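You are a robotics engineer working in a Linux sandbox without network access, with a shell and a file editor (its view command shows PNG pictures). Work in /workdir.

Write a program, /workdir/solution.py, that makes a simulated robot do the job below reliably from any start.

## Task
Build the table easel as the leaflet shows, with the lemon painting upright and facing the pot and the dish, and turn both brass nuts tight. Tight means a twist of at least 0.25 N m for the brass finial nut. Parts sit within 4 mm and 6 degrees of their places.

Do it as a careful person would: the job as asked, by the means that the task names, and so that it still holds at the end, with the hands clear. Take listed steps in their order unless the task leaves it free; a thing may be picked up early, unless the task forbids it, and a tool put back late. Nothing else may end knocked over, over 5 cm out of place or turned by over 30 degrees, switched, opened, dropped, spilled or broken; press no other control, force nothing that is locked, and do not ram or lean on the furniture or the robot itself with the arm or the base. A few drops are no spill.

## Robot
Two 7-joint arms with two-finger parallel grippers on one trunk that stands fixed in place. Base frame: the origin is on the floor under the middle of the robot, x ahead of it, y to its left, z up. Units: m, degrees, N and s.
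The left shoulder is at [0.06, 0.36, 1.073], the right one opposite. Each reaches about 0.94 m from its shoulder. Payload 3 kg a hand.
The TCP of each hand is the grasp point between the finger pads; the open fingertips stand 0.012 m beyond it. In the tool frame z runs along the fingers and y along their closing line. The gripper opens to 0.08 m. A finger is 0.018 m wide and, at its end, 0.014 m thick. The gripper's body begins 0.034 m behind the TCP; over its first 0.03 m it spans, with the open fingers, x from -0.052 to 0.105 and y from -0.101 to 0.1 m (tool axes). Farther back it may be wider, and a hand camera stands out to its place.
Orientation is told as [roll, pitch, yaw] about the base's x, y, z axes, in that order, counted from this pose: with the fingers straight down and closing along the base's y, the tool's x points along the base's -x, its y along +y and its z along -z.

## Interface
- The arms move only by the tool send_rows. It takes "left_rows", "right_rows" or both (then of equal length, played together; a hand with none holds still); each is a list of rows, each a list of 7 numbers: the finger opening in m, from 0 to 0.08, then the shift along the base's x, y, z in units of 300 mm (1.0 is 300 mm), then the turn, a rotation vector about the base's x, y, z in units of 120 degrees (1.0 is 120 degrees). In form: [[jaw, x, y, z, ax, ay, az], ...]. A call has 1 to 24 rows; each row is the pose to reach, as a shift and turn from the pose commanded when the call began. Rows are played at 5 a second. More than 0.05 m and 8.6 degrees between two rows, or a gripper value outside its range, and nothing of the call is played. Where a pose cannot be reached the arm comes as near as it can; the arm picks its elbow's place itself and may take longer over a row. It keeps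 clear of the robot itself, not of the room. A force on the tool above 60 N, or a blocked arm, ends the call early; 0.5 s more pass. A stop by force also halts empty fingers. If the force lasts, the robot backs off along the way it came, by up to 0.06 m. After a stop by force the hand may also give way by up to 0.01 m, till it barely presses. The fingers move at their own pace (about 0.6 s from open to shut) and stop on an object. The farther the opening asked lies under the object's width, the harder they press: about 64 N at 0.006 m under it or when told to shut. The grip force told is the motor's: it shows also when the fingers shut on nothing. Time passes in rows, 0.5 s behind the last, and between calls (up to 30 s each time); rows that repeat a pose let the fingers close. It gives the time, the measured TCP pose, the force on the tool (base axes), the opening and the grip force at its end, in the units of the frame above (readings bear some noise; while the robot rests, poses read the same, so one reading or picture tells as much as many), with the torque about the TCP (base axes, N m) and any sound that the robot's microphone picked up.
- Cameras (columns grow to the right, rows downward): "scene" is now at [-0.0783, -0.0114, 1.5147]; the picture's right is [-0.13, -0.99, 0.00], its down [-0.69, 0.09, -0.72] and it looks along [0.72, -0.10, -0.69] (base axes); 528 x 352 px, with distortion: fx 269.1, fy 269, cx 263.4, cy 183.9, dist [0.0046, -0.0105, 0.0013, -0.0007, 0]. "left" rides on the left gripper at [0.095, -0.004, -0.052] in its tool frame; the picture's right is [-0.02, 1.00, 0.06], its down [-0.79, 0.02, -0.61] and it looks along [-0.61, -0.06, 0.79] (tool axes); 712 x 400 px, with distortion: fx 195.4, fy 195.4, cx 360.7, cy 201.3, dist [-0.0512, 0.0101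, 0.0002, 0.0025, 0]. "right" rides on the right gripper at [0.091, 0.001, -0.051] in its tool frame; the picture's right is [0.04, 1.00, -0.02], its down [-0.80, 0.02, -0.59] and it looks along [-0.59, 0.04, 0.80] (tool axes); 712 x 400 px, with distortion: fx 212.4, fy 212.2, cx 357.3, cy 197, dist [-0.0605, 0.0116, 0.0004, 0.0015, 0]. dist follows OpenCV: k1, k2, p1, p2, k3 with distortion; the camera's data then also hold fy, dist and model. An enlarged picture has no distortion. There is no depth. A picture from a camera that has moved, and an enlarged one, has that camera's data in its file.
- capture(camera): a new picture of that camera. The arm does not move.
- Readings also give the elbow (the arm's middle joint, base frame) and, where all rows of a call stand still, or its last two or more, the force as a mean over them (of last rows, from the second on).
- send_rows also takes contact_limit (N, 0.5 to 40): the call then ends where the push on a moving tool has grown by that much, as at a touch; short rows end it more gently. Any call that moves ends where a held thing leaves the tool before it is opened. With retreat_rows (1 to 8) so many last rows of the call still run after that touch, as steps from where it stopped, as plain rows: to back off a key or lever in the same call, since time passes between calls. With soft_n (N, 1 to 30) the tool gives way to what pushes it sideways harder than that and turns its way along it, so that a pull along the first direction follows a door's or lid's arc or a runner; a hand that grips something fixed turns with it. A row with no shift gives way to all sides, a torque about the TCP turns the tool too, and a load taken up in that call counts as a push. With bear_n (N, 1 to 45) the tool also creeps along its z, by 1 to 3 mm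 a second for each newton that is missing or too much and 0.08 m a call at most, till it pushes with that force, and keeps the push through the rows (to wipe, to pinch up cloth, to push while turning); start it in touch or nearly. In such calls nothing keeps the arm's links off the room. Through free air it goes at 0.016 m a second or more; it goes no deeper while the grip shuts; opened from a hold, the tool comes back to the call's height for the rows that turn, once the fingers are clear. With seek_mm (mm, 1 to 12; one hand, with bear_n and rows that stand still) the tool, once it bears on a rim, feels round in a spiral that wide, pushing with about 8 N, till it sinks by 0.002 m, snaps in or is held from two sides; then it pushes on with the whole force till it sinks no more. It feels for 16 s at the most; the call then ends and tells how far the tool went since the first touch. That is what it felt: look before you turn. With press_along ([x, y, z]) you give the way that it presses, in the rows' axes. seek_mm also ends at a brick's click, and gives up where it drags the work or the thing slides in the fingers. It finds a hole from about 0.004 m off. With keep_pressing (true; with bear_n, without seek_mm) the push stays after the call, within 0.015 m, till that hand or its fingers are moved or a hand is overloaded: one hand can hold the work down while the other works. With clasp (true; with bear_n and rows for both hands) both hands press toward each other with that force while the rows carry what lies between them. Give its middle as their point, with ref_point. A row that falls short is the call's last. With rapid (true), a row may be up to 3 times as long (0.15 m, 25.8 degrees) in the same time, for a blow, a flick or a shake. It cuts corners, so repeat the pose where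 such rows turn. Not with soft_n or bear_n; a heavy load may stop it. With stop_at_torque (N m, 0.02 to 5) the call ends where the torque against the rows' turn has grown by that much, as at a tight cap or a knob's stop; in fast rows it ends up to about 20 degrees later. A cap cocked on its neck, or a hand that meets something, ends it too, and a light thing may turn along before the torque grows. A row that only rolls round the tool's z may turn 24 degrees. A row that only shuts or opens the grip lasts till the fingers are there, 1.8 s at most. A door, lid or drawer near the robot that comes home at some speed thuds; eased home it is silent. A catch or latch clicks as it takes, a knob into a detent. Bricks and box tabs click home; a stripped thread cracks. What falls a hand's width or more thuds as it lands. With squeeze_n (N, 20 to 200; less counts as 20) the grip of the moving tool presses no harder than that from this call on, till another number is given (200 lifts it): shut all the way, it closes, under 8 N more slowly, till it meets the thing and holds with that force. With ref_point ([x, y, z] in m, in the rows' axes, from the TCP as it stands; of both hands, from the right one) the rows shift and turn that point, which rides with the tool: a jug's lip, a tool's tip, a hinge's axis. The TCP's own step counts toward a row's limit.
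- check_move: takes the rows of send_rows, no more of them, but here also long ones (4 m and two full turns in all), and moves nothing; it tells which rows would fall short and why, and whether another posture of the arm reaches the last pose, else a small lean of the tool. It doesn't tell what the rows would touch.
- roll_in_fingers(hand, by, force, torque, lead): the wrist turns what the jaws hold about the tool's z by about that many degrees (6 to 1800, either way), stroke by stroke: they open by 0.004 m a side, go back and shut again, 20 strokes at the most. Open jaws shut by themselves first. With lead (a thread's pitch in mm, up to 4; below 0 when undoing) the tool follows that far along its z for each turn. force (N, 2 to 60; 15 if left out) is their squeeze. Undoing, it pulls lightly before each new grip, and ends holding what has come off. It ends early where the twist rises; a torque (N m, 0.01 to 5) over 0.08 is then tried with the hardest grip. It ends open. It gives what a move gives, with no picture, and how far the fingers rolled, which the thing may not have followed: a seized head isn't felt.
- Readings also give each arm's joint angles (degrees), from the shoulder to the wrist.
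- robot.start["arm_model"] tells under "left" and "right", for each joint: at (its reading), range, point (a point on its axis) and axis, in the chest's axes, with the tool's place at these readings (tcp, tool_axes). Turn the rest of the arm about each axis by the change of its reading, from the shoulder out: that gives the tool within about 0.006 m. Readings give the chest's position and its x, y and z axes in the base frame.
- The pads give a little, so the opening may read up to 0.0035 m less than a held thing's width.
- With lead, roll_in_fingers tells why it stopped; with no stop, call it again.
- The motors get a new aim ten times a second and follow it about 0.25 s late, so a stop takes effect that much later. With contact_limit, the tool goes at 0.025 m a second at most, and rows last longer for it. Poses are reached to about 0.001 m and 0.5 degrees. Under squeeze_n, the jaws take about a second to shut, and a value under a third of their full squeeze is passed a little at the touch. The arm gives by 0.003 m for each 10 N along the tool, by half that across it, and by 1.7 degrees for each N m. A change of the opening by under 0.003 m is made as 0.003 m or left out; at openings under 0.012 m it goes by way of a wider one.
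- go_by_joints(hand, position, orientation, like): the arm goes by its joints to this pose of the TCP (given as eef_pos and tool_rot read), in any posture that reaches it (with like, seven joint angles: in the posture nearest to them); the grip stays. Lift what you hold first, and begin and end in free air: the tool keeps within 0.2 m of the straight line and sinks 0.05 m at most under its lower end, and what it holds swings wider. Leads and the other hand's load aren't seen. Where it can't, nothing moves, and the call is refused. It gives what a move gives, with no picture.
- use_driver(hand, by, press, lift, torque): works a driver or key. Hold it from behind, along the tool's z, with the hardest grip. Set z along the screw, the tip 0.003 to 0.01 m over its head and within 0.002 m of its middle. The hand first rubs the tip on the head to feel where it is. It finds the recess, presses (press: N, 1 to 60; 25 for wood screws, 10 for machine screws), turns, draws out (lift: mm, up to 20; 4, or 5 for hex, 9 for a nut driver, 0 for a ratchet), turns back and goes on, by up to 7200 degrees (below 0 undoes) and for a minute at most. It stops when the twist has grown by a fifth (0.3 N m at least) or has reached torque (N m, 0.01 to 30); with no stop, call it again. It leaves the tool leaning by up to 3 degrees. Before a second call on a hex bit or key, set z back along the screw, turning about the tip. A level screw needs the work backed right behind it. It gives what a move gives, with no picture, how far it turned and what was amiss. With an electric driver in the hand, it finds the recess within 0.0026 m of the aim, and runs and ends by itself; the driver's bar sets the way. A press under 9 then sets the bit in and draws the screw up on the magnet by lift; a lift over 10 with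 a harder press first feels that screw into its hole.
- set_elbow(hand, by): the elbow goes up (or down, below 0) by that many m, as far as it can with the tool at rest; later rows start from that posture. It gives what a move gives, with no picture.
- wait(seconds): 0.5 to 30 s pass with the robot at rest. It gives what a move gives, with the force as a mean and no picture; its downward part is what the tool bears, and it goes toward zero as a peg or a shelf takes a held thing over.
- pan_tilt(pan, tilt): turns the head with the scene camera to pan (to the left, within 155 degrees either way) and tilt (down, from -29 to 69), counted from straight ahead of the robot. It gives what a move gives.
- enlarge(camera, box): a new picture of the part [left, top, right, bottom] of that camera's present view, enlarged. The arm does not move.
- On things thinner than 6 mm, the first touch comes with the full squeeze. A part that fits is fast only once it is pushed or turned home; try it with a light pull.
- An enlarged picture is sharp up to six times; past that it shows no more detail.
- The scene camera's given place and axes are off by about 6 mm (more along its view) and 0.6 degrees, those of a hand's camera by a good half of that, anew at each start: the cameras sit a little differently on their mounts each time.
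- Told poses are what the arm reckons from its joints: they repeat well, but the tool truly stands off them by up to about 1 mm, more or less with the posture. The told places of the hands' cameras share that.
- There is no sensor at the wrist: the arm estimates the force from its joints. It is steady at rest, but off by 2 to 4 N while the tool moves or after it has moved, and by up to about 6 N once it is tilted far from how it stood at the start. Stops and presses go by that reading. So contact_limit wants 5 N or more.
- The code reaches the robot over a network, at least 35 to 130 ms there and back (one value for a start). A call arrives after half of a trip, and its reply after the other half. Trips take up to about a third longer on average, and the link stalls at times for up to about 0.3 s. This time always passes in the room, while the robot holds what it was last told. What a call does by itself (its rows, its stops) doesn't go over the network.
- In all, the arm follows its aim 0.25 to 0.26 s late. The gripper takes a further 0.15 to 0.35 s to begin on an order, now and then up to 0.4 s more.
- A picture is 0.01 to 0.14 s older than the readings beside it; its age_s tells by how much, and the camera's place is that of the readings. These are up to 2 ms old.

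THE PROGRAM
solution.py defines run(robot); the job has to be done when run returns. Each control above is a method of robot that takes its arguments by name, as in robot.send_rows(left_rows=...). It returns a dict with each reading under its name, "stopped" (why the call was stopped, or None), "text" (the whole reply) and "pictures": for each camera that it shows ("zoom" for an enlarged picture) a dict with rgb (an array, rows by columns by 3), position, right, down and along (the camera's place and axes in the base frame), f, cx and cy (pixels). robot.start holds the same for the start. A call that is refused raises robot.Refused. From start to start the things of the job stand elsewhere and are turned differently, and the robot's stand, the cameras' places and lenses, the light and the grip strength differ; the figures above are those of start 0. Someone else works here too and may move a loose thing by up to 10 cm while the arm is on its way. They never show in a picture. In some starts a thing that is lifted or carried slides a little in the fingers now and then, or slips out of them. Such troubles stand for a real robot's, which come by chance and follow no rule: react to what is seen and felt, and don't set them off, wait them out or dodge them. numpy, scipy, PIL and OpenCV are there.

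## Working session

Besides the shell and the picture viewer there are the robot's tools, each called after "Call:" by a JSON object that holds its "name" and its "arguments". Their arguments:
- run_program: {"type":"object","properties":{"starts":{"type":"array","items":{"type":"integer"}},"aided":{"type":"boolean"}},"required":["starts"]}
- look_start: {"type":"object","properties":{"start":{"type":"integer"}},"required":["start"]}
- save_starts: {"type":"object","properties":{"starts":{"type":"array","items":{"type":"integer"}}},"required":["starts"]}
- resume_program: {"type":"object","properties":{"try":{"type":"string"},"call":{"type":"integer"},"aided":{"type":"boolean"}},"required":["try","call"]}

Start 0 reads:
time: 0.0
left_eef_pos: [0.4071, 0.0495, 1.0896]
left_tool_rot: [0.0, 0.0, 0.0]
left_ft_force: [0.0, 0.0, 0.0]
left_torque: [0.0, 0.0, 0.0]
left_width: 0.0801
left_grasp_force: 0.0
left_joint angles: [31.7, -15.1, 9.5, 132.2, 2.7, 62.7, 39.6]
left_elbow: [0.0501, 0.35, 1.399]
right_eef_pos: [0.4512, -0.3354, 1.0093]
right_tool_rot: [0.0, -0.1, 0.0]
right_ft_force: [0.0, 0.0, 0.0]
right_torque: [0.0, 0.0, 0.0]
right_width: 0.0801
right_grasp_force: 0.1
right_joint angles: [0.9, -22.6, 2.7, 152.1, 1.3, 50.4, 2.6]
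right_elbow: [0.0141, -0.357, 1.3959]
chest position: [-0.0001, 0.0002, 1.0728]
chest axes: [[1.0, -0.0001, 0.0], [0.0001, 1.0, 0.0], [0.0, 0.0, 1.0]]
head pan, tilt: [-7.6, 43.8]
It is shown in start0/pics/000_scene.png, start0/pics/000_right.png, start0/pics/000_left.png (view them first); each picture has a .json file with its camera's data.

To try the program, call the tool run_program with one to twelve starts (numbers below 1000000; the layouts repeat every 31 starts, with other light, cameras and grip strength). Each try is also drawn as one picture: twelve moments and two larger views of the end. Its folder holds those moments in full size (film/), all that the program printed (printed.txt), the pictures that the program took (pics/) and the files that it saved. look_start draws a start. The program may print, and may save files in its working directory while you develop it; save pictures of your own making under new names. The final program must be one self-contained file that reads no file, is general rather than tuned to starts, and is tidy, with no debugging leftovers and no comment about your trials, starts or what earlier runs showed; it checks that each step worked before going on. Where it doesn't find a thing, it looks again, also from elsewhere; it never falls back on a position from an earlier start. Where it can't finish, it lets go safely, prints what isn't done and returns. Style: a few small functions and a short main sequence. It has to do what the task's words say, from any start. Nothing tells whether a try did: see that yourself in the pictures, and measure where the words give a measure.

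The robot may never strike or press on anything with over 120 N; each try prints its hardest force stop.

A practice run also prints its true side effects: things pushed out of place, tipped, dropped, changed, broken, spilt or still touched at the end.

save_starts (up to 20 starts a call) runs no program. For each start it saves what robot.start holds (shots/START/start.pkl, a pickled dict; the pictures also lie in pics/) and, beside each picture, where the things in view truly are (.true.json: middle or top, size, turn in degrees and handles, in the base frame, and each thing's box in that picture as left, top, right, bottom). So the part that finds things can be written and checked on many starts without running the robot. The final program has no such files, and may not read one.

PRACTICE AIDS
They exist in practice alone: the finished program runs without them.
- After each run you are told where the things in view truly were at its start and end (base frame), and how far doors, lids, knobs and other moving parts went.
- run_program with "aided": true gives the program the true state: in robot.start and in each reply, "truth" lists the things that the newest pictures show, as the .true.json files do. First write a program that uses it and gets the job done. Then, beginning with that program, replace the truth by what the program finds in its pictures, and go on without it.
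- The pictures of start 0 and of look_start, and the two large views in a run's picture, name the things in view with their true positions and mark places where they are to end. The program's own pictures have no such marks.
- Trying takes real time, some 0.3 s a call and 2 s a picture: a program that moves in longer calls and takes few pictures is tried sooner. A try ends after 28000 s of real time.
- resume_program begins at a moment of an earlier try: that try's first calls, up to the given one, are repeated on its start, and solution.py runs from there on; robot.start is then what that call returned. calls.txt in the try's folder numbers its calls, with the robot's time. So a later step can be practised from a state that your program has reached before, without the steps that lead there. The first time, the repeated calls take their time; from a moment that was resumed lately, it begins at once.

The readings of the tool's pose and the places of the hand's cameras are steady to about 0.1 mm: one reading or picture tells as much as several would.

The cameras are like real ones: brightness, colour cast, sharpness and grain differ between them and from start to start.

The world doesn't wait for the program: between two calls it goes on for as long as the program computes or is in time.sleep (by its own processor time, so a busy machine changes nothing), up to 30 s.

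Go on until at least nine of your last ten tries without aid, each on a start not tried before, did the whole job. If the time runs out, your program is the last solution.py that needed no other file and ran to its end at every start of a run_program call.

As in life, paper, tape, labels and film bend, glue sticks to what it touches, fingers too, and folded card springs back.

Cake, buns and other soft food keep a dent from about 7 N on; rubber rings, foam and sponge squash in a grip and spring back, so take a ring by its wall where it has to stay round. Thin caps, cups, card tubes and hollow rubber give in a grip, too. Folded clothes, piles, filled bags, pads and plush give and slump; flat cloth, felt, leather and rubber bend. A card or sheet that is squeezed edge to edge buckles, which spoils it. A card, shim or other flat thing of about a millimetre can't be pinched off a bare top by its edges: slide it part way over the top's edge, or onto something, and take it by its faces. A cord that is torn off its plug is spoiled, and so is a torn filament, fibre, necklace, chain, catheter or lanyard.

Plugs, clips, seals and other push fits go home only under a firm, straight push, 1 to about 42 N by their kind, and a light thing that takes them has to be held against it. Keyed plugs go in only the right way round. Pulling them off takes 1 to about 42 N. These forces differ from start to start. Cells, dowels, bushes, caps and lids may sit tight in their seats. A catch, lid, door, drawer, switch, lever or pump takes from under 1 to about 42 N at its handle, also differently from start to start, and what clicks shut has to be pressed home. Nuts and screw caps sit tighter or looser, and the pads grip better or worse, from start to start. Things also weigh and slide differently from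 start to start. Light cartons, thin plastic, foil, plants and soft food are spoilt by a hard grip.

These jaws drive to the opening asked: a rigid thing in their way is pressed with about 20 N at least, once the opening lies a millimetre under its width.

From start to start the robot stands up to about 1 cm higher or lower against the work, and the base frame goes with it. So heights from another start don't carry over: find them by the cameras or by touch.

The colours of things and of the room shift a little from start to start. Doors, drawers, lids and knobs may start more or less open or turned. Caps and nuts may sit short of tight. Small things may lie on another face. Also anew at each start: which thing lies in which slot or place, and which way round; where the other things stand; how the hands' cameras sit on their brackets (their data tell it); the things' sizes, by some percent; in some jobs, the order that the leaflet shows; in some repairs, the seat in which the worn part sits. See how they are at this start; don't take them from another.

```bash
cd /workdir; ls -laR . | head -50; cat start0/pics/*.json; nproc; free -g; python3 -V
```

```text
.:
total 16
drwxr-xr-x  4 agent agent 4096 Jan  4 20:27 .
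drwxr-xr-x 22 root  root  4096 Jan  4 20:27 ..
drwxr-xr-x  2 agent agent 4096 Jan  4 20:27 pics
drwxr-xr-x  3 agent agent 4096 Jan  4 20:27 start0

./pics:
total 8
drwxr-xr-x 2 agent agent 4096 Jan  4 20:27 .
drwxr-xr-x 4 agent agent 4096 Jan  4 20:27 ..

./start0:
total 12
drwxr-xr-x 3 agent agent 4096 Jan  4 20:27 .
drwxr-xr-x 4 agent agent 4096 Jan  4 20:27 ..
drwxr-xr-x 2 agent agent 4096 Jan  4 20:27 pics

./start0/pics:
total 1140
drwxr-xr-x 2 agent agent   4096 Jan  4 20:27 .
drwxr-xr-x 3 agent agent   4096 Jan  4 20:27 ..
-rw-r--r-- 1 agent agent    276 Jan  1  1970 000_left.json
-rw-r--r-- 1 agent agent 457589 Jan  1  1970 000_left.png
-rw-r--r-- 1 agent agent    276 Jan  1  1970 000_right.json
-rw-r--r-- 1 agent agent 410400 Jan  1  1970 000_right.png
-rw-r--r-- 1 agent agent    279 Jan  1  1970 000_scene.json
-rw-r--r-- 1 agent agent 271629 Jan  1  1970 000_scene.png
{"position": [0.3115, 0.0466, 1.1413], "right": [0.0181, 0.9979, -0.0623], "down": [0.7895, 0.024, 0.6134], "along": [0.6136, -0.0604, -0.7873], "f": 195.4, "cx": 360.7, "cy": 201.3, "fy": 195.4, "dist": [-0.0512, 0.0101, 0.0002, 0.0025, 0], "model": "radial", "age_s": 0.048}{"position": [0.3599, -0.3367, 1.0596], "right": [-0.0387, 0.999, 0.0245], "down": [0.8031, 0.0165, 0.5957], "along": [0.5945, 0.0428, -0.8029], "f": 212.4, "cx": 357.3, "cy": 197.0, "fy": 212.2, "dist": [-0.0605, 0.0116, 0.0004, 0.0015, 0], "model": "radial", "age_s": 0.037}{"position": [-0.0783, -0.0114, 1.5147], "right": [-0.132, -0.9912, 0.0], "down": [-0.6862, 0.0914, -0.7216], "along": [0.7153, -0.0953, -0.6923], "f": 269.1, "cx": 263.4, "cy": 183.9, "fy": 269.0, "dist": [0.0046, -0.0105, 0.0013, -0.0007, 0], "model": "radial", "age_s": 0.028}2
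               total        used        free      shared  buff/cache   available
Mem:               3           0           3           0           0           3
Swap:              0           0           0
Python 3.13.15
```

View /workdir/start0/pics/000_scene.png

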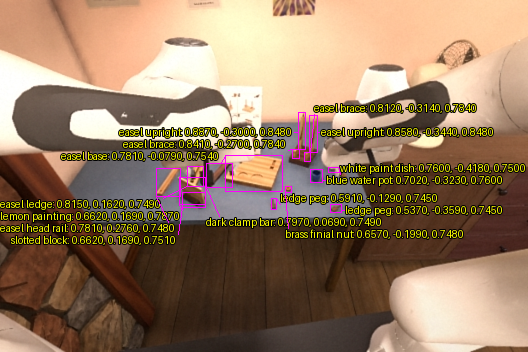

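View /workdir/start0/pics/000_right.png

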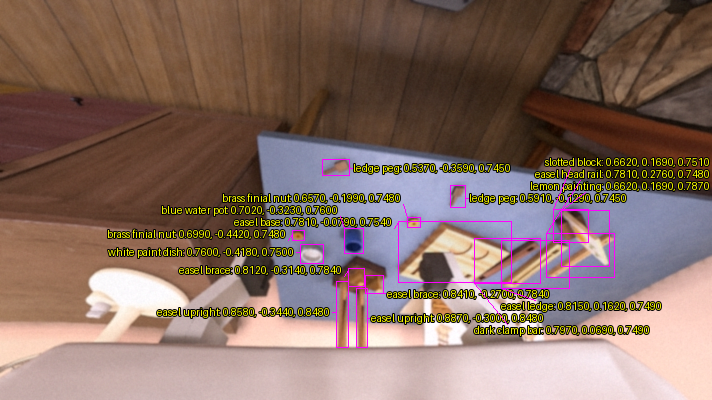

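View /workdir/start0/pics/000_left.png

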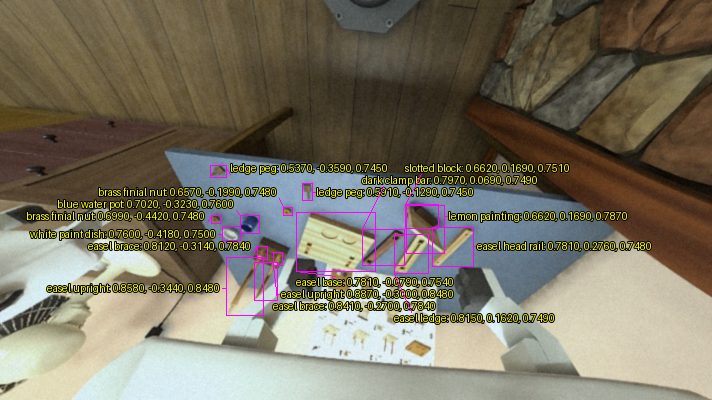

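Call:
{"name": "save_starts", "arguments": {"starts": [0,1,2,3,4,5,6,7,8,9,10,11,12,13,14,15,16,17,18,19]}}

```text
shots/0: start.pkl, pics/000_scene.true.json, pics/000_right.true.json, pics/000_left.true.json
shots/1: start.pkl, pics/000_scene.true.json, pics/000_right.true.json, pics/000_left.true.json
shots/2: start.pkl, pics/000_scene.true.json, pics/000_right.true.json, pics/000_left.true.json
shots/3: start.pkl, pics/000_scene.true.json, pics/000_right.true.json, pics/000_left.true.json
shots/4: start.pkl, pics/000_scene.true.json, pics/000_right.true.json, pics/000_left.true.json
shots/5: start.pkl, pics/000_scene.true.json, pics/000_right.true.json, pics/000_left.true.json
shots/6: start.pkl, pics/000_scene.true.json, pics/000_right.true.json, pics/000_left.true.json
shots/7: start.pkl, pics/000_scene.true.json, pics/000_right.true.json, pics/000_left.true.json
shots/8: start.pkl, pics/000_scene.true.json, pics/000_right.true.json, pics/000_left.true.json
shots/9: start.pkl, pics/000_scene.true.json, pics/000_right.true.json, pics/000_left.true.json
shots/10: start.pkl, pics/000_scene.true.json, pics/000_right.true.json, pics/000_left.true.json
shots/11: start.pkl, pics/000_scene.true.json, pics/000_right.true.json, pics/000_left.true.json
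shots/12: start.pkl, pics/000_scene.true.json, pics/000_right.true.json, pics/000_left.true.json
shots/13: start.pkl, pics/000_scene.true.json, pics/000_right.true.json, pics/000_left.true.json
shots/14: start.pkl, pics/000_scene.true.json, pics/000_right.true.json, pics/000_left.true.json
shots/15: start.pkl, pics/000_scene.true.json, pics/000_right.true.json, pics/000_left.true.json
shots/16: start.pkl, pics/000_scene.true.json, pics/000_right.true.json, pics/000_left.true.json
shots/17: start.pkl, pics/000_scene.true.json, pics/000_right.true.json, pics/000_left.true.json
shots/18: start.pkl, pics/000_scene.true.json, pics/000_right.true.json, pics/000_left.true.json
shots/19: start.pkl, pics/000_scene.true.json, pics/000_right.true.json, pics/000_left.true.json
```

Call:
{"name": "look_start", "arguments": {"start": 1}}

```text
time: 0.0
left_eef_pos: [0.515, 0.1729, 0.9858]
left_tool_rot: [0.0, 0.0, 0.0]
left_ft_force: [0.0, 0.0, 0.0]
left_torque: [0.0, 0.0, 0.0]
left_width: 0.08
left_grasp_force: 0.1
left_joint angles: [15.3, -3.0, 7.0, 135.7, 0.5, 47.2, 21.9]
left_elbow: [0.12, 0.333, 1.393]
right_eef_pos: [0.4692, -0.2177, 1.0512]
right_tool_rot: [0.0, -0.2, -0.1]
right_ft_force: [0.0, 0.0, 0.0]
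right_torque: [0.0, 0.0, 0.0]
right_width: 0.08
right_grasp_force: 0.0
right_joint angles: [11.2, -18.6, 7.7, 141.6, 2.9, 56.8, 17.0]
right_elbow: [0.0351, -0.354, 1.399]
chest position: [0.0001, 0.0001, 1.0729]
chest axes: [[1.0, -0.0002, 0.0], [0.0002, 1.0, 0.0], [0.0, 0.0, 1.0]]
head pan, tilt: [0.8, 42.8]
pictures: runs/002_start1/pics/000_scene.png, runs/002_start1/pics/000_right.png, runs/002_start1/pics/000_left.png
```

Call:
{"name": "save_starts", "arguments": {"starts": [20,21,22,23,24,25,26,27,28,29,30]}}

```text
shots/20: start.pkl, pics/000_scene.true.json, pics/000_right.true.json, pics/000_left.true.json
shots/21: start.pkl, pics/000_scene.true.json, pics/000_right.true.json, pics/000_left.true.json
shots/22: start.pkl, pics/000_scene.true.json, pics/000_right.true.json, pics/000_left.true.json
shots/23: start.pkl, pics/000_scene.true.json, pics/000_right.true.json, pics/000_left.true.json
shots/24: start.pkl, pics/000_scene.true.json, pics/000_right.true.json, pics/000_left.true.json
shots/25: start.pkl, pics/000_scene.true.json, pics/000_right.true.json, pics/000_left.true.json
shots/26: start.pkl, pics/000_scene.true.json, pics/000_right.true.json, pics/000_left.true.json
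shots/27: start.pkl, pics/000_scene.true.json, pics/000_right.true.json, pics/000_left.true.json
shots/28: start.pkl, pics/000_scene.true.json, pics/000_right.true.json, pics/000_left.true.json
shots/29: start.pkl, pics/000_scene.true.json, pics/000_right.true.json, pics/000_left.true.json
shots/30: start.pkl, pics/000_scene.true.json, pics/000_right.true.json, pics/000_left.true.json
```

```bash
cd /workdir; ls -R shots/0; cat shots/0/pics/000_right.true.json; python3 -c "
import pickle
d=pickle.load(open('shots/0/start.pkl','rb'))
for k,v in d.items():
    if k!='pictures': print(k,repr(v))
    else:
        for c,p in v.items(): print(c,{a:(b if a!='rgb' else b.shape) for a,b in p.items()})
"; pip list 2>/dev/null
```

```text
shots/0:
pics
start.pkl

shots/0/pics:
000_left.json
000_left.png
000_left.true.json
000_right.json
000_right.png
000_right.true.json
000_scene.json
000_scene.png
000_scene.true.json
{"time_s": 0.0, "things": [{"name": "easel base", "centre": [0.781, -0.079, 0.754], "size": [0.197, 0.178, 0.024], "yaw": -114.0, "tilt": 0, "foot_top_z": [0.742, 0.766], "box": [398, 221, 511, 282]}, {"name": "easel upright", "centre": [0.887, -0.3, 0.848], "size": [0.015, 0.015, 0.205], "yaw": 57.0, "tilt": 0, "foot_top_z": [0.746, 0.951], "box": [356, 288, 367, 347]}, {"name": "easel brace", "centre": [0.841, -0.27, 0.784], "size": [0.011, 0.052, 0.047], "yaw": -123.0, "tilt": 0, "foot_top_z": [0.76, 0.807], "box": [365, 275, 383, 293]}, {"name": "ledge peg", "centre": [0.591, -0.129, 0.745], "size": [0.019, 0.046, 0.008], "yaw": -94.0, "tilt": 0, "foot_top_z": [0.741, 0.749], "box": [450, 185, 465, 207]}, {"name": "easel upright", "centre": [0.858, -0.344, 0.848], "size": [0.015, 0.015, 0.205], "yaw": 57.0, "tilt": 0, "foot_top_z": [0.746, 0.951], "box": [336,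 281, 348, 347]}, {"name": "easel brace", "centre": [0.812, -0.314, 0.784], "size": [0.011, 0.052, 0.047], "yaw": -123.0, "tilt": 0, "foot_top_z": [0.76, 0.807], "box": [348, 268, 364, 286]}, {"name": "ledge peg", "centre": [0.537, -0.359, 0.745], "size": [0.019, 0.046, 0.008], "yaw": -154.0, "tilt": 0, "foot_top_z": [0.741, 0.749], "box": [322, 159, 349, 175]}, {"name": "easel ledge", "centre": [0.815, 0.162, 0.749], "size": [0.188, 0.041, 0.015], "yaw": -16.0, "tilt": 0, "foot_top_z": [0.742, 0.757], "box": [501, 240, 569, 288]}, {"name": "lemon painting", "centre": [0.662, 0.169, 0.787], "size": [0.115, 0.008, 0.083], "yaw": 48.0, "tilt": 0, "foot_top_z": [0.745, 0.828], "box": [561, 210, 609, 266]}, {"name": "dark clamp bar", "centre": [0.797, 0.069, 0.749], "size": [0.178, 0.028, 0.014], "yaw": -32.0, "tilt": 0, "foot_top_z": [0.742, 0.756], "box": [474, 238, 540, 283]}, {"name": "easel head rail", "centre": [0.781, 0.276, 0.748], "size": [0.173, 0.023, 0.012], "yaw": -20.0, "tilt": 0, "foot_top_z": [0.742, 0.754], "box": [546, 233, 614, 277]}, {"name": "blue water pot", "centre": [0.702, -0.323, 0.76], "size": [0.039, 0.039, 0.038], "yaw": 7.0, "tilt": 0, "foot_top_z": [0.742, 0.779], "box": [344, 228, 363, 253]}, {"name": "white paint dish", "centre": [0.76, -0.418, 0.75], "size": [0.049, 0.049, 0.017], "yaw": -19.0, "tilt": 0, "foot_top_z": [0.742, 0.758], "box": [300, 244, 323, 263]}, {"name": "brass finial nut", "centre": [0.699, -0.442, 0.748], "size": [0.023, 0.021, 0.012], "yaw": -61.0, "tilt": 0, "foot_top_z": [0.742, 0.754], "box": [292, 230, 304, 240]}, {"name": "brass finial nut", "centre": [0.657, -0.199, 0.748], "size": [0.023, 0.021, 0.012], "yaw": -44.0, "tilt": 0, "foot_top_z": [0.742, 0.754], "box": [407, 217, 420, 227]}, {"name": "slotted block",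 "centre": [0.662, 0.169, 0.751], "size": [0.075, 0.047, 0.019], "yaw": -132.0, "tilt": 0, "foot_top_z": [0.741, 0.76], "box": [553, 209, 588, 242]}]}stopped None
text 'time: 0.0\nleft_eef_pos: [0.4071, 0.0495, 1.0896]\nleft_tool_rot: [0.0, 0.0, 0.0]\nleft_ft_force: [0.0, 0.0, 0.0]\nleft_torque: [0.0, 0.0, 0.0]\nleft_width: 0.0801\nleft_grasp_force: 0.0\nleft_joint angles: [31.7, -15.1, 9.5, 132.2, 2.7, 62.7, 39.6]\nleft_elbow: [0.0501, 0.35, 1.399]\nright_eef_pos: [0.4512, -0.3354, 1.0093]\nright_tool_rot: [0.0, -0.1, 0.0]\nright_ft_force: [0.0, 0.0, 0.0]\nright_torque: [0.0, 0.0, 0.0]\nright_width: 0.0801\nright_grasp_force: 0.1\nright_joint angles: [0.9, -22.6, 2.7, 152.1, 1.3, 50.4, 2.6]\nright_elbow: [0.0141, -0.357, 1.3959]\nchest position: [-0.0001, 0.0002, 1.0728]\nchest axes: [[1.0, -0.0001, 0.0], [0.0001, 1.0, 0.0], [0.0, 0.0, 1.0]]\nhead pan, tilt: [-7.6, 43.8]'
time 0.0
left_eef_pos [0.4071, 0.0495, 1.0896]
left_tool_rot [0.0, 0.0, 0.0]
left_ft_force [0.0, 0.0, 0.0]
left_torque [0.0, 0.0, 0.0]
left_width 0.0801
left_grasp_force 0.0
left_joint angles [31.7, -15.1, 9.5, 132.2, 2.7, 62.7, 39.6]
left_elbow [0.0501, 0.35, 1.399]
right_eef_pos [0.4512, -0.3354, 1.0093]
right_tool_rot [0.0, -0.1, 0.0]
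right_ft_force [0.0, 0.0, 0.0]
right_torque [0.0, 0.0, 0.0]
right_width 0.0801
right_grasp_force 0.1
right_joint angles [0.9, -22.6, 2.7, 152.1, 1.3, 50.4, 2.6]
right_elbow [0.0141, -0.357, 1.3959]
chest position [-0.0001, 0.0002, 1.0728]
chest axes [[1.0, -0.0001, 0.0], [0.0001, 1.0, 0.0], [0.0, 0.0, 1.0]]
head pan, tilt [-7.6, 43.8]
scene {'position': array([-0.0783, -0.0114,  1.5147]), 'right': array([-0.132 , -0.9912,  0.    ]), 'down': array([-0.6862,  0.0914, -0.7216]), 'along': array([ 0.7153, -0.0953, -0.6923]), 'f': 269.1, 'cx': 263.4, 'cy': 183.9, 'fy': 269.0, 'dist': array([ 0.0046, -0.0105,  0.0013, -0.0007,  0.    ]), 'model': 'radial', 'age_s': 0.028, 'rgb': (352, 528, 3)}
right {'position': array([ 0.3599, -0.3367,  1.0596]), 'right': array([-0.0387,  0.999 ,  0.0245]), 'down': array([0.8031, 0.0165, 0.5957]), 'along': array([ 0.5945,  0.0428, -0.8029]), 'f': 212.4, 'cx': 357.3, 'cy': 197.0, 'fy': 212.2, 'dist': array([-0.0605,  0.0116,  0.0004,  0.0015,  0.    ]), 'model': 'radial', 'age_s': 0.037, 'rgb': (400, 712, 3)}
left {'position': array([0.3115, 0.0466, 1.1413]), 'right': array([ 0.0181,  0.9979, -0.0623]), 'down': array([0.7895, 0.024 , 0.6134]), 'along': array([ 0.6136, -0.0604, -0.7873]), 'f': 195.4, 'cx': 360.7, 'cy': 201.3, 'fy': 195.4, 'dist': array([-0.0512,  0.0101,  0.0002,  0.0025,  0.    ]), 'model': 'radial', 'age_s': 0.048, 'rgb': (400, 712, 3)}
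arm_model {'left': {'at': [31.74, -15.08, 9.47, 132.18, 2.69, 62.72, 39.62], 'range': [[-164.0, 164.0], [-99.0, 99.0], [-164.0, 164.0], [6.0, 174.0], [-164.0, 164.0], [-33.0, 179.0], [-209.0, 119.0]], 'point': [[0.06, 0.36, 0.0], [0.06, 0.36, 0.0], [-0.0099, 0.4032, 0.3051], [0.0498, 0.3504, 0.3263], [0.3392, 0.1056, 0.2236], [0.3392, 0.1056, 0.2236], [0.4071, 0.0495, 0.1166]], 'axis': [[0.0, 0.0, -1.0], [0.526, 0.8505, 0.0], [0.2213, -0.1368, -0.9656], [0.654, 0.7553, 0.0428], [-0.6847, 0.5668, 0.4582], [0.6381, 0.77, 0.001], [-0.0007, -0.0008, 1.0]], 'slides': [False, False, False, False, False, False, False], 'tcp': [0.4071, 0.0496, 0.0166], 'tool_axes': [[-1.0, 0.0005, -0.0007], [0.0005, 1.0, 0.0008], [0.0007, 0.0008, -1.0]]}, 'right': {'at': [0.9, -22.63, 2.74, 152.07, 1.33, 50.44, 2.56], 'range': [[-164.0, 164.0], [-99.0, 99.0], [-164.0, 164.0], [6.0, 174.0], [-164.0, 164.0], [-33.0, 179.0], [-209.0, 119.0]], 'point': [[0.06, -0.36, 0.0], [0.06, -0.36, 0.0], [-0.0616, -0.3619, 0.2917], [0.0144, -0.3568, 0.3234], [0.3629, -0.3392, 0.143], [0.3629, -0.3392, 0.143], [0.451, -0.3353, 0.0362]], 'axis': [[0.0, 0.0, 1.0], [-0.0157, 0.9999, 0.0], [-0.3847, -0.006, 0.923], [-0.0598, 0.998, -0.0184], [0.7713, 0.0345, -0.6356], [-0.0451, 0.999, -0.0005], [0.0018, -0.0005, -1.0]], 'slides': [False, False, False, False, False, False, False], 'tcp': [0.4512, -0.3353, -0.0638], 'tool_axes': [[-1.0, -0.0005, -0.0018], [-0.0005, 1.0, -0.0005], [0.0018, -0.0005, -1.0]]}}
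```

View /workdir/runs/002_start1/pics/000_scene.png

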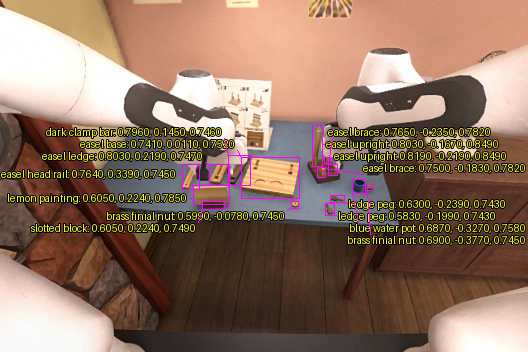

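```bash
cd /workdir; mkdir -p dev; cat > dev/truth.py <<'E'
import json,glob
def things(s):
    out=[]
    for f in sorted(glob.glob(f'/workdir/shots/{s}/pics/*.true.json')):
        for t in json.load(open(f))['things']:
            if not any(t['name']==o['name'] and t['centre']==o['centre'] for o in out): out.append(t)
    return sorted(out,key=lambda t:t['name'])
if __name__=='__main__':
    import sys
    for s in sys.argv[1:]:
        print('---',s)
        for t in things(s): print({k:v for k,v in t.items() if k!='box'})
E
python3 dev/truth.py 1 2 3
cat > dev/lay.py <<'E'
import sys; sys.path.insert(0,'/workdir/dev')
from truth import things
import numpy as np, cv2
ims=[]
col={'easel base':(0,160,220),'easel upright':(0,0,255),'easel brace':(255,0,255),'ledge peg':(0,128,0),'easel ledge':(200,100,0),'lemon painting':(0,220,220),'dark clamp bar':(0,0,0),'easel head rail':(150,150,0),'blue water pot':(255,0,0),'white paint dish':(150,150,150),'brass finial nut':(0,100,255),'slotted block':(80,80,80)}
for s in range(31):
    im=np.full((240,440,3),255,np.uint8)
    P=lambda x,y:(int(220-y*350),int(240-(x-0.4)*350))
    for x in (0.5,0.6,0.7,0.8,0.9,1.0): cv2.line(im,P(x,-1),P(x,1),(230,230,230))
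    cv2.line(im,P(0,0),P(2,0),(230,230,230))
    for t in things(s):
        a=np.radians(t['yaw']);R=np.array([[np.cos(a),-np.sin(a)],[np.sin(a),np.cos(a)]])
        pts=[P(*(np.array(t['centre'][:2])+R@(np.array(c)*t['size'][:2])/2)) for c in((1,1),(1,-1),(-1,-1),(-1,1))]
        cv2.polylines(im,[np.array(pts)],True,col.get(t['name'],(0,255,0)))
        if t['name'] in('easel base','lemon painting'): cv2.line(im,P(*t['centre'][:2]),P(*(np.array(t['centre'][:2])+R@[0,-.05])),(0,0,0))
    cv2.putText(im,str(s)+' n=%d'%len(things(s)),(3,15),0,.5,(0,0,0)); cv2.rectangle(im,(0,0),(439,239),(0,0,0))
    ims.append(im)
ims.append(ims[0]*0)
cv2.imwrite('/workdir/dev/lay.png',np.vstack([np.hstack(ims[i:i+4]) for i in range(0,32,4)]))
E
python3 dev/lay.py
```

```text
--- 1
{'name': 'blue water pot', 'centre': [0.687, -0.327, 0.758], 'size': [0.04, 0.04, 0.038], 'yaw': -9.0, 'tilt': 0, 'foot_top_z': [0.739, 0.777]}
{'name': 'brass finial nut', 'centre': [0.599, -0.078, 0.745], 'size': [0.023, 0.022, 0.013], 'yaw': -107.0, 'tilt': 0, 'foot_top_z': [0.739, 0.752]}
{'name': 'brass finial nut', 'centre': [0.69, -0.377, 0.745], 'size': [0.023, 0.022, 0.013], 'yaw': -88.0, 'tilt': 0, 'foot_top_z': [0.739, 0.752]}
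{'name': 'dark clamp bar', 'centre': [0.796, 0.145, 0.746], 'size': [0.183, 0.029, 0.014], 'yaw': 163.0, 'tilt': 0, 'foot_top_z': [0.739, 0.753]}
{'name': 'easel base', 'centre': [0.741, 0.011, 0.752], 'size': [0.202, 0.183, 0.025], 'yaw': -101.0, 'tilt': 0, 'foot_top_z': [0.739, 0.764]}
{'name': 'easel brace', 'centre': [0.75, -0.183, 0.782], 'size': [0.012, 0.053, 0.048], 'yaw': -73.0, 'tilt': 0, 'foot_top_z': [0.758, 0.806]}
{'name': 'easel brace', 'centre': [0.765, -0.235, 0.782], 'size': [0.012, 0.053, 0.048], 'yaw': -73.0, 'tilt': 0, 'foot_top_z': [0.758, 0.806]}
{'name': 'easel head rail', 'centre': [0.764, 0.339, 0.745], 'size': [0.177, 0.023, 0.013], 'yaw': -4.0, 'tilt': 0, 'foot_top_z': [0.739, 0.752]}
{'name': 'easel ledge', 'centre': [0.803, 0.219, 0.747], 'size': [0.192, 0.042, 0.015], 'yaw': 170.0, 'tilt': 0, 'foot_top_z': [0.739, 0.754]}
{'name': 'easel upright', 'centre': [0.803, -0.167, 0.849], 'size': [0.015, 0.015, 0.21], 'yaw': 107.0, 'tilt': 0, 'foot_top_z': [0.744, 0.954]}
{'name': 'easel upright', 'centre': [0.819, -0.219, 0.849], 'size': [0.015, 0.015, 0.21], 'yaw': 107.0, 'tilt': 0, 'foot_top_z': [0.744, 0.954]}
{'name': 'ledge peg', 'centre': [0.63, -0.239, 0.743], 'size': [0.019, 0.047, 0.008], 'yaw': 161.0, 'tilt': 0, 'foot_top_z': [0.739, 0.747]}
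{'name': 'ledge peg', 'centre': [0.583, -0.199, 0.743], 'size': [0.019, 0.047, 0.008], 'yaw': -75.0, 'tilt': 0, 'foot_top_z': [0.739, 0.747]}
{'name': 'lemon painting', 'centre': [0.605, 0.224, 0.785], 'size': [0.118, 0.008, 0.085], 'yaw': 94.0, 'tilt': 0, 'foot_top_z': [0.743, 0.828]}
{'name': 'slotted block', 'centre': [0.605, 0.224, 0.749], 'size': [0.077, 0.048, 0.019], 'yaw': -86.0, 'tilt': 0, 'foot_top_z': [0.739, 0.758]}
{'name': 'white paint dish', 'centre': [0.887, -0.286, 0.748], 'size': [0.05, 0.05, 0.017], 'yaw': 3.0, 'tilt': 0, 'foot_top_z': [0.739, 0.756]}
--- 2
{'name': 'blue water pot', 'centre': [0.646, -0.292, 0.752], 'size': [0.039, 0.039, 0.037], 'yaw': 15.0, 'tilt': 0, 'foot_top_z': [0.733, 0.77]}
{'name': 'brass finial nut', 'centre': [0.563, -0.194, 0.739], 'size': [0.022, 0.021, 0.012], 'yaw': -99.0, 'tilt': 0, 'foot_top_z': [0.733, 0.745]}
{'name': 'brass finial nut', 'centre': [0.653, -0.209, 0.739], 'size': [0.022, 0.021, 0.012], 'yaw': -114.0, 'tilt': 0, 'foot_top_z': [0.733, 0.745]}
{'name': 'dark clamp bar', 'centre': [0.77, 0.156, 0.74], 'size': [0.177, 0.028, 0.014], 'yaw': -8.0, 'tilt': 0, 'foot_top_z': [0.733, 0.747]}
{'name': 'easel base', 'centre': [0.701, 0.014, 0.745], 'size': [0.196, 0.177, 0.024], 'yaw': -89.0, 'tilt': 0, 'foot_top_z': [0.733, 0.757]}
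{'name': 'easel brace', 'centre': [0.839, -0.18, 0.775], 'size': [0.011, 0.051, 0.047], 'yaw': -102.0, 'tilt': 0, 'foot_top_z': [0.752, 0.798]}
{'name': 'easel brace', 'centre': [0.828, -0.231, 0.775], 'size': [0.011, 0.051, 0.047], 'yaw': 77.0, 'tilt': 0, 'foot_top_z': [0.752, 0.798]}
{'name': 'easel head rail', 'centre': [0.745, 0.35, 0.739], 'size': [0.172, 0.022, 0.012], 'yaw': -19.0, 'tilt': 0, 'foot_top_z': [0.733, 0.745]}
{'name': 'easel ledge', 'centre': [0.798, 0.253, 0.74], 'size': [0.187, 0.041, 0.015], 'yaw': -7.0, 'tilt': 0, 'foot_top_z': [0.733, 0.748]}
{'name': 'easel upright', 'centre': [0.892, -0.192, 0.839], 'size': [0.015, 0.015, 0.204], 'yaw': 78.0, 'tilt': 0, 'foot_top_z': [0.738, 0.941]}
{'name': 'easel upright', 'centre': [0.881, -0.243, 0.839], 'size': [0.015, 0.015, 0.204], 'yaw': 78.0, 'tilt': 0, 'foot_top_z': [0.738, 0.941]}
{'name': 'ledge peg', 'centre': [0.736, -0.352, 0.737], 'size': [0.019, 0.046, 0.008], 'yaw': -38.0, 'tilt': 0, 'foot_top_z': [0.733, 0.741]}
{'name': 'ledge peg', 'centre': [0.669, -0.127, 0.737], 'size': [0.019, 0.046, 0.008], 'yaw': 172.0, 'tilt': 0, 'foot_top_z': [0.733, 0.741]}
{'name': 'lemon painting', 'centre': [0.592, 0.24, 0.778], 'size': [0.115, 0.007, 0.082], 'yaw': 79.0, 'tilt': 0, 'foot_top_z': [0.737, 0.819]}
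{'name': 'slotted block', 'centre': [0.592, 0.24, 0.742], 'size': [0.075, 0.047, 0.019], 'yaw': -101.0, 'tilt': 0, 'foot_top_z': [0.733, 0.752]}
{'name': 'white paint dish', 'centre': [0.723, -0.234, 0.741], 'size': [0.049, 0.049, 0.017], 'yaw': -41.0, 'tilt': 0, 'foot_top_z': [0.733, 0.75]}
--- 3
{'name': 'blue water pot', 'centre': [0.742, -0.155, 0.764], 'size': [0.039, 0.039, 0.037], 'yaw': 12.0, 'tilt': 0, 'foot_top_z': [0.745, 0.782]}
{'name': 'brass finial nut', 'centre': [0.72, -0.106, 0.751], 'size': [0.022, 0.021, 0.012], 'yaw': -117.0, 'tilt': 0, 'foot_top_z': [0.745, 0.757]}
{'name': 'brass finial nut', 'centre': [0.603, -0.152, 0.751], 'size': [0.022, 0.021, 0.012], 'yaw': -69.0, 'tilt': 0, 'foot_top_z': [0.745, 0.757]}
{'name': 'dark clamp bar', 'centre': [0.751, 0.239, 0.752], 'size': [0.177, 0.028, 0.014], 'yaw': -157.0, 'tilt': 0, 'foot_top_z': [0.745, 0.759]}
{'name': 'easel base', 'centre': [0.726, 0.083, 0.757], 'size': [0.195, 0.177, 0.024], 'yaw': -75.0, 'tilt': 0, 'foot_top_z': [0.745, 0.769]}
{'name': 'easel brace', 'centre': [0.826, -0.079, 0.787], 'size': [0.011, 0.051, 0.046], 'yaw': -71.0, 'tilt': 0, 'foot_top_z': [0.764, 0.81]}
{'name': 'easel brace', 'centre': [0.843, -0.128, 0.787], 'size': [0.011, 0.051, 0.046], 'yaw': -71.0, 'tilt': 0, 'foot_top_z': [0.764, 0.81]}
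{'name': 'easel head rail', 'centre': [0.762, 0.319, 0.751], 'size': [0.171, 0.022, 0.012], 'yaw': 4.0, 'tilt': 0, 'foot_top_z': [0.745, 0.757]}
{'name': 'easel ledge', 'centre': [0.762, 0.444, 0.753], 'size': [0.186, 0.041, 0.015], 'yaw': 175.0, 'tilt': 0, 'foot_top_z': [0.745, 0.76]}
{'name': 'easel upright', 'centre': [0.877, -0.062, 0.851], 'size': [0.015, 0.015, 0.203], 'yaw': 109.0, 'tilt': 0, 'foot_top_z': [0.75, 0.952]}
{'name': 'easel upright', 'centre': [0.894, -0.111, 0.851], 'size': [0.015, 0.015, 0.203], 'yaw': 109.0, 'tilt': 0, 'foot_top_z': [0.75, 0.952]}
{'name': 'ledge peg', 'centre': [0.638, -0.279, 0.749], 'size': [0.019, 0.046, 0.008], 'yaw': -32.0, 'tilt': 0, 'foot_top_z': [0.745, 0.753]}
{'name': 'ledge peg', 'centre': [0.595, 0.024, 0.749], 'size': [0.019, 0.046, 0.008], 'yaw': 143.0, 'tilt': 0, 'foot_top_z': [0.745, 0.753]}
{'name': 'lemon painting', 'centre': [0.579, 0.29, 0.79], 'size': [0.114, 0.007, 0.082], 'yaw': 127.0, 'tilt': 0, 'foot_top_z': [0.749, 0.831]}
{'name': 'slotted block', 'centre': [0.579, 0.29, 0.754], 'size': [0.074, 0.046, 0.019], 'yaw': -53.0, 'tilt': 0, 'foot_top_z': [0.745, 0.764]}
{'name': 'white paint dish', 'centre': [0.721, -0.238, 0.753], 'size': [0.048, 0.048, 0.017], 'yaw': -31.0, 'tilt': 0, 'foot_top_z': [0.745, 0.762]}
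```

View /workdir/dev/lay.png

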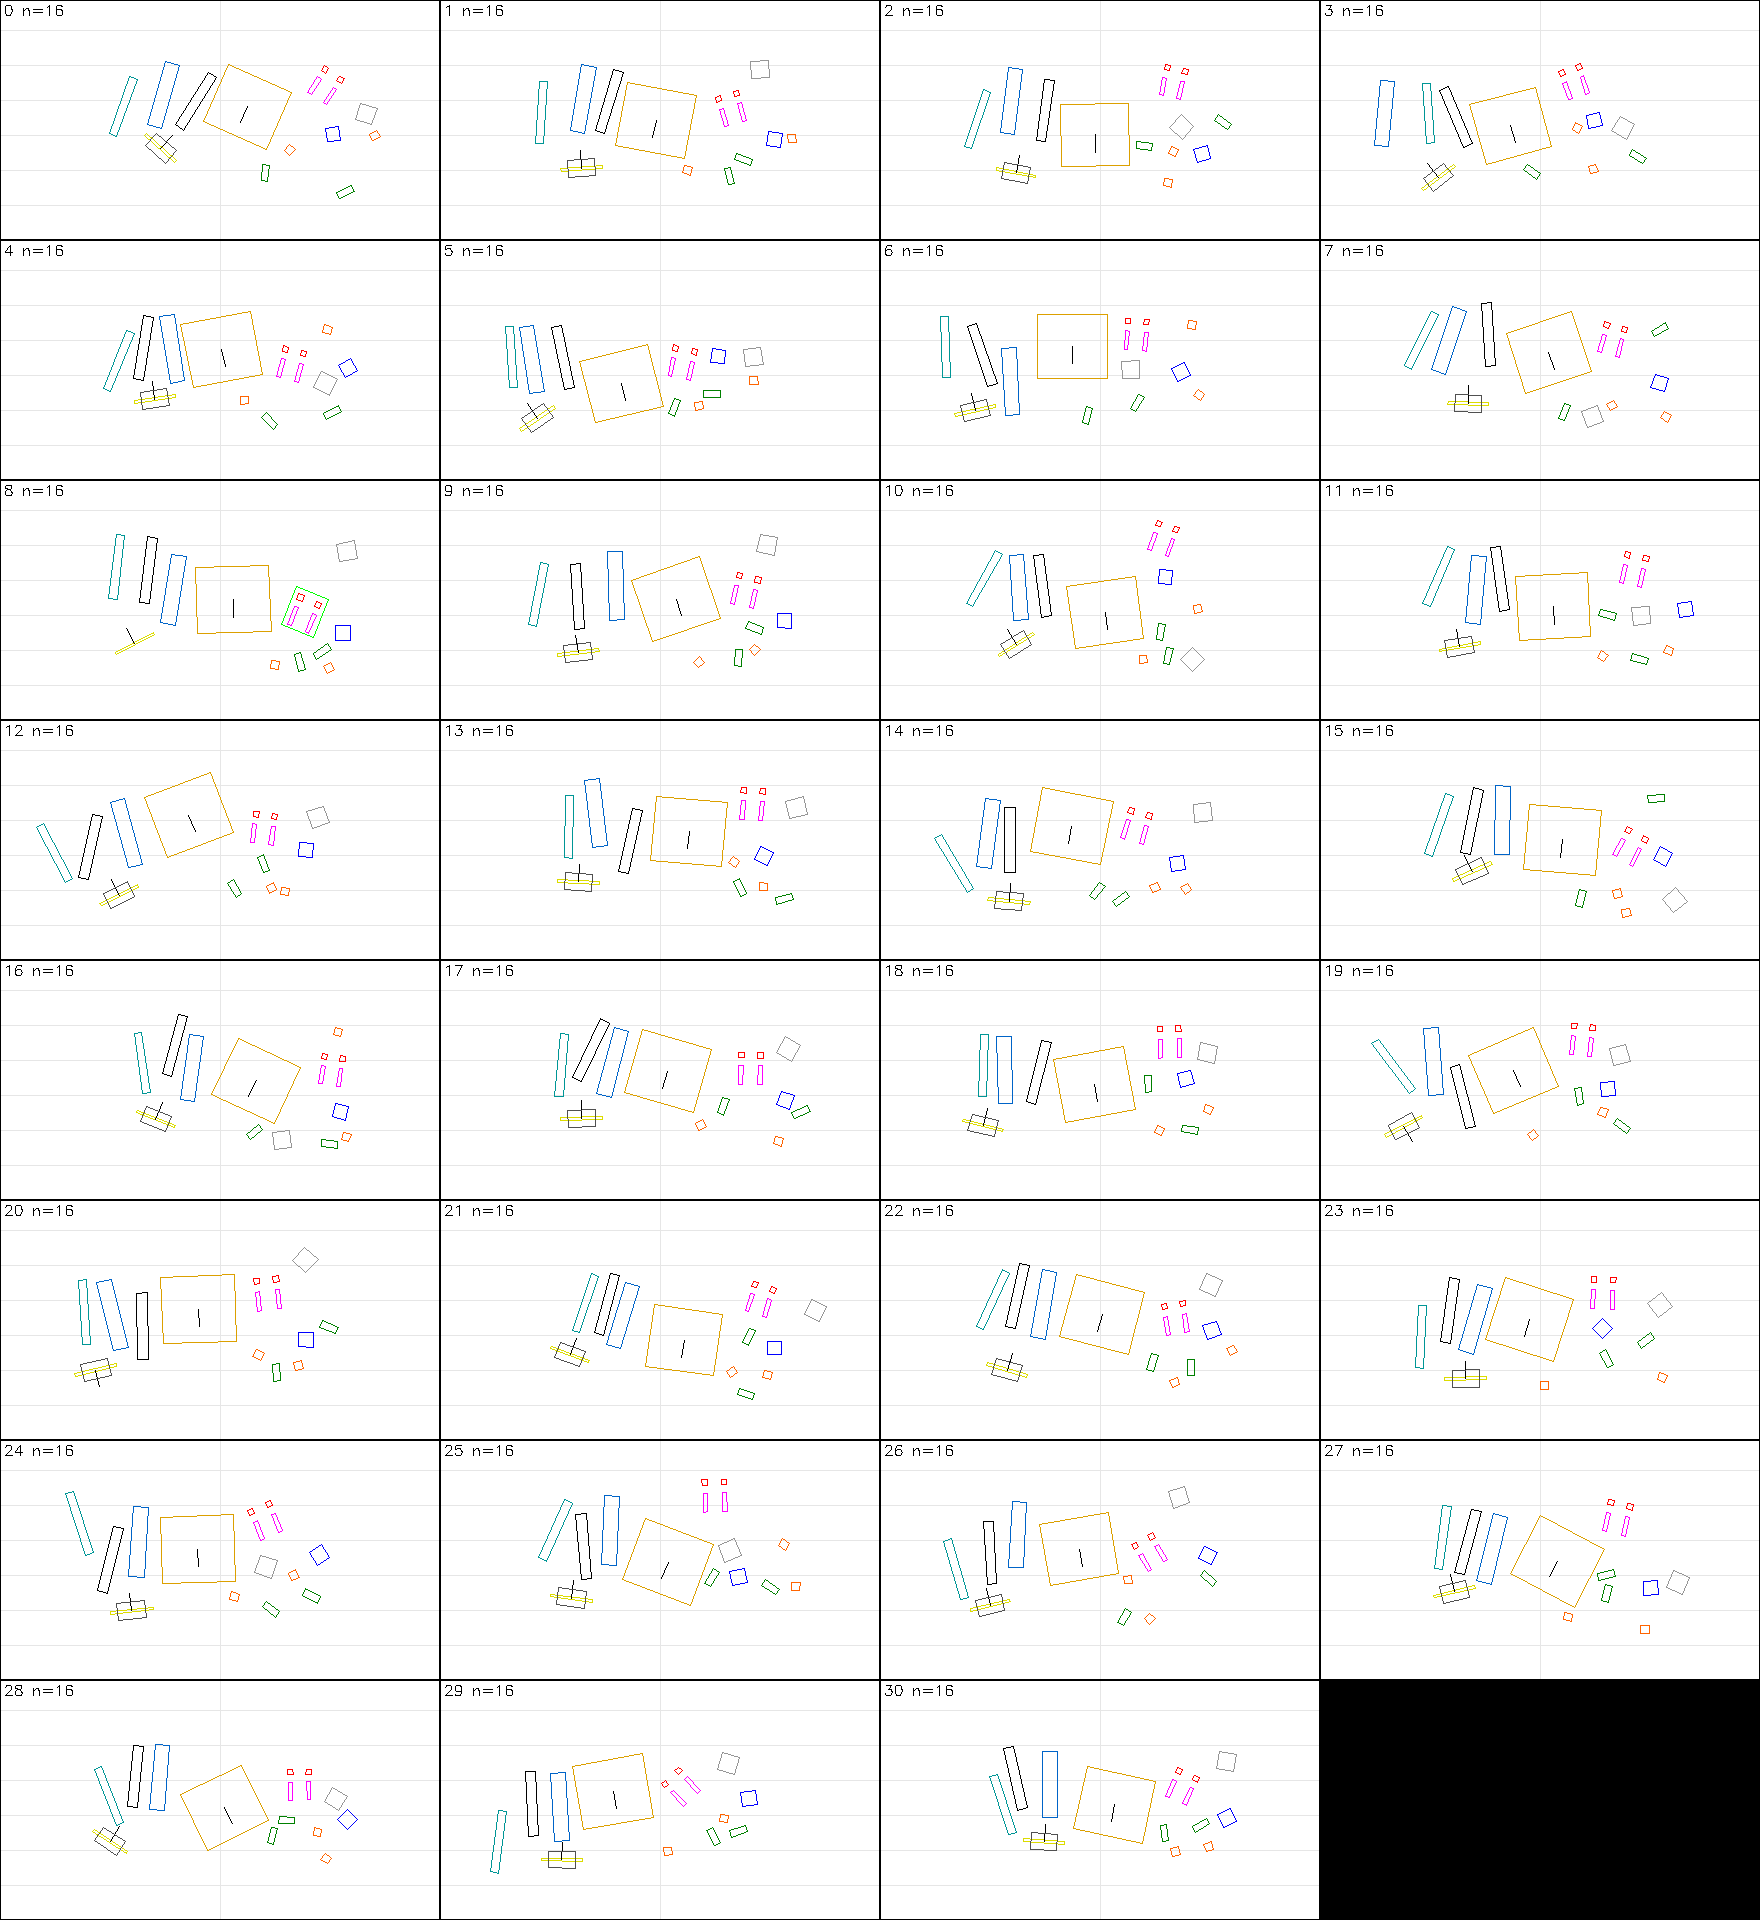

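```bash
cd /workdir; python3 dev/truth.py 8 | grep -v -E "nut|peg"; cat > dev/base0.py <<'E'
import numpy as np, cv2, pickle, time
from scipy.spatial.transform import Rotation as Rot
R0=np.diag([-1.,1,-1])
def rz(a): return Rot.from_euler('z',a,degrees=True).as_matrix()
def ry(a): return Rot.from_euler('y',a,degrees=True).as_matrix()
def rx(a): return Rot.from_euler('x',a,degrees=True).as_matrix()
def ori(yaw=0,pitch=0,roll=0): return rz(yaw)@ry(pitch)@rx(roll)@R0
class Rig:
    def __init__(s,robot):
        s.r=robot; s.last=robot.start; s.jaw={h:(0.08 if s.last[h+'_grasp_force']<3 else 0.0) for h in('left','right')}
        for h in s.jaw:
            if s.jaw[h]: s.jaw[h]=min(0.08,s.last[h+'_width'])
    def call(s,name,**k):
        o=getattr(s.r,name)(**k)
        if 'left_eef_pos' in o: s.last=o
        if o.get('stopped'): print('STOP',name,o['stopped'])
        return o
    def pose(s,h):
        r=s.last[h+'_tool_rot']
        return np.array(s.last[h+'_eef_pos']), ori(r[2],r[1],r[0])
    def move(s,h,p=None,R=None,jaw=None,step=0.04,turn=8,hold=0,**k):
        for it in range(6):
            p0,Ra=s.pose(h)
            if p is None: p=p0
            if R is None: R=Ra
            if jaw is not None: s.jaw[h]=jaw
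            d=np.array(p)-p0; w=np.degrees(Rot.from_matrix(R@Ra.T).as_rotvec())
            n=int(max(1,np.ceil(np.linalg.norm(d)/step),np.ceil(np.linalg.norm(w)/turn)))
            rows=[[s.jaw[h],*(d*i/n/0.3),*(w*i/n/120)] for i in range(1,n+1)]
            rows+=[rows[-1]]*hold
            o=s.call('send_rows',**{h+'_rows':[[float(x) for x in r] for r in rows[:24]]},**k)
            if len(rows)<=24 or o['stopped']: break
        return o
    def show(s,h,tag=''):
        l=s.last; print(tag,'t',l['time'],l[h+'_eef_pos'],l[h+'_tool_rot'],'F',l[h+'_ft_force'],'T',l[h+'_torque'],'w',l[h+'_width'],l[h+'_grasp_force'],l[h+'_joint angles'])
E
cat > dev/e1.py <<'E'
def run(robot):
    g=Rig(robot)
    print(robot.start.get('truth'))
    o=g.move('left',[0.45,0.5,1.1],ori()); print(o['text']); print(o.keys())
    g.move('right',[0.45,-0.5,1.1],ori())
    o=robot.pan_tilt(pan=0,tilt=38); print(o['text'])
    o=robot.capture(camera='scene'); print(o['text'],o.keys())
    for box in ([220,80,308,160],[150,140,270,220],[220,150,320,220],[290,110,410,230]):
        o=robot.enlarge(camera='scene',box=box); print(o['text'],o.keys(),{k:(v if k!='rgb' else v.shape) for k,v in o['pictures']['zoom'].items()})
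    o=g.move('right',[0.75,0.0,1.0],ori(0,-25)); print(o['text'])
    o=robot.capture(camera='right')
    o=robot.enlarge(camera='right',box=[220,100,500,320]);print(o['text'],o.keys(),{k:(v if k!='rgb' else v.shape) for k,v in o['pictures']['zoom'].items()})
E
cat dev/base0.py dev/e1.py > solution.py
```

```text
--- 8
{'name': 'blue water pot', 'centre': [0.648, -0.351, 0.766], 'size': [0.042, 0.042, 0.04], 'yaw': -1.0, 'tilt': 0, 'foot_top_z': [0.746, 0.786]}
{'name': 'dark clamp bar', 'centre': [0.828, 0.204, 0.753], 'size': [0.189, 0.03, 0.015], 'yaw': -7.0, 'tilt': 0, 'foot_top_z': [0.746, 0.761]}
{'name': 'easel base', 'centre': [0.744, -0.038, 0.759], 'size': [0.209, 0.189, 0.026], 'yaw': -88.0, 'tilt': 0, 'foot_top_z': [0.746, 0.772]}
{'name': 'easel brace', 'centre': [0.697, -0.208, 0.79], 'size': [0.012, 0.055, 0.05], 'yaw': -112.0, 'tilt': 0, 'foot_top_z': [0.766, 0.815]}
{'name': 'easel brace', 'centre': [0.676, -0.259, 0.79], 'size': [0.012, 0.055, 0.05], 'yaw': -112.0, 'tilt': 0, 'foot_top_z': [0.766, 0.815]}
{'name': 'easel head rail', 'centre': [0.837, 0.295, 0.752], 'size': [0.183, 0.024, 0.013], 'yaw': -7.0, 'tilt': 0, 'foot_top_z': [0.746, 0.759]}
{'name': 'easel ledge', 'centre': [0.772, 0.132, 0.754], 'size': [0.199, 0.044, 0.016], 'yaw': -9.0, 'tilt': 0, 'foot_top_z': [0.746, 0.762]}
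{'name': 'easel upright', 'centre': [0.75, -0.23, 0.859], 'size': [0.016, 0.016, 0.217], 'yaw': 68.0, 'tilt': 0, 'foot_top_z': [0.751, 0.968]}
{'name': 'easel upright', 'centre': [0.729, -0.281, 0.859], 'size': [0.016, 0.016, 0.217], 'yaw': -21.0, 'tilt': 0, 'foot_top_z': [0.751, 0.968]}
{'name': 'lemon painting', 'centre': [0.618, 0.243, 0.793], 'size': [0.122, 0.008, 0.088], 'yaw': 118.0, 'tilt': 0, 'foot_top_z': [0.75, 0.837]}
{'name': 'parts block', 'centre': [0.709, -0.243, 0.761], 'size': [0.1, 0.116, 0.03], 'yaw': -112.0, 'tilt': 0, 'foot_top_z': [0.746, 0.776]}
{'name': 'white paint dish', 'centre': [0.882, -0.363, 0.755], 'size': [0.052, 0.052, 0.018], 'yaw': 11.0, 'tilt': 0, 'foot_top_z': [0.746, 0.764]}
```

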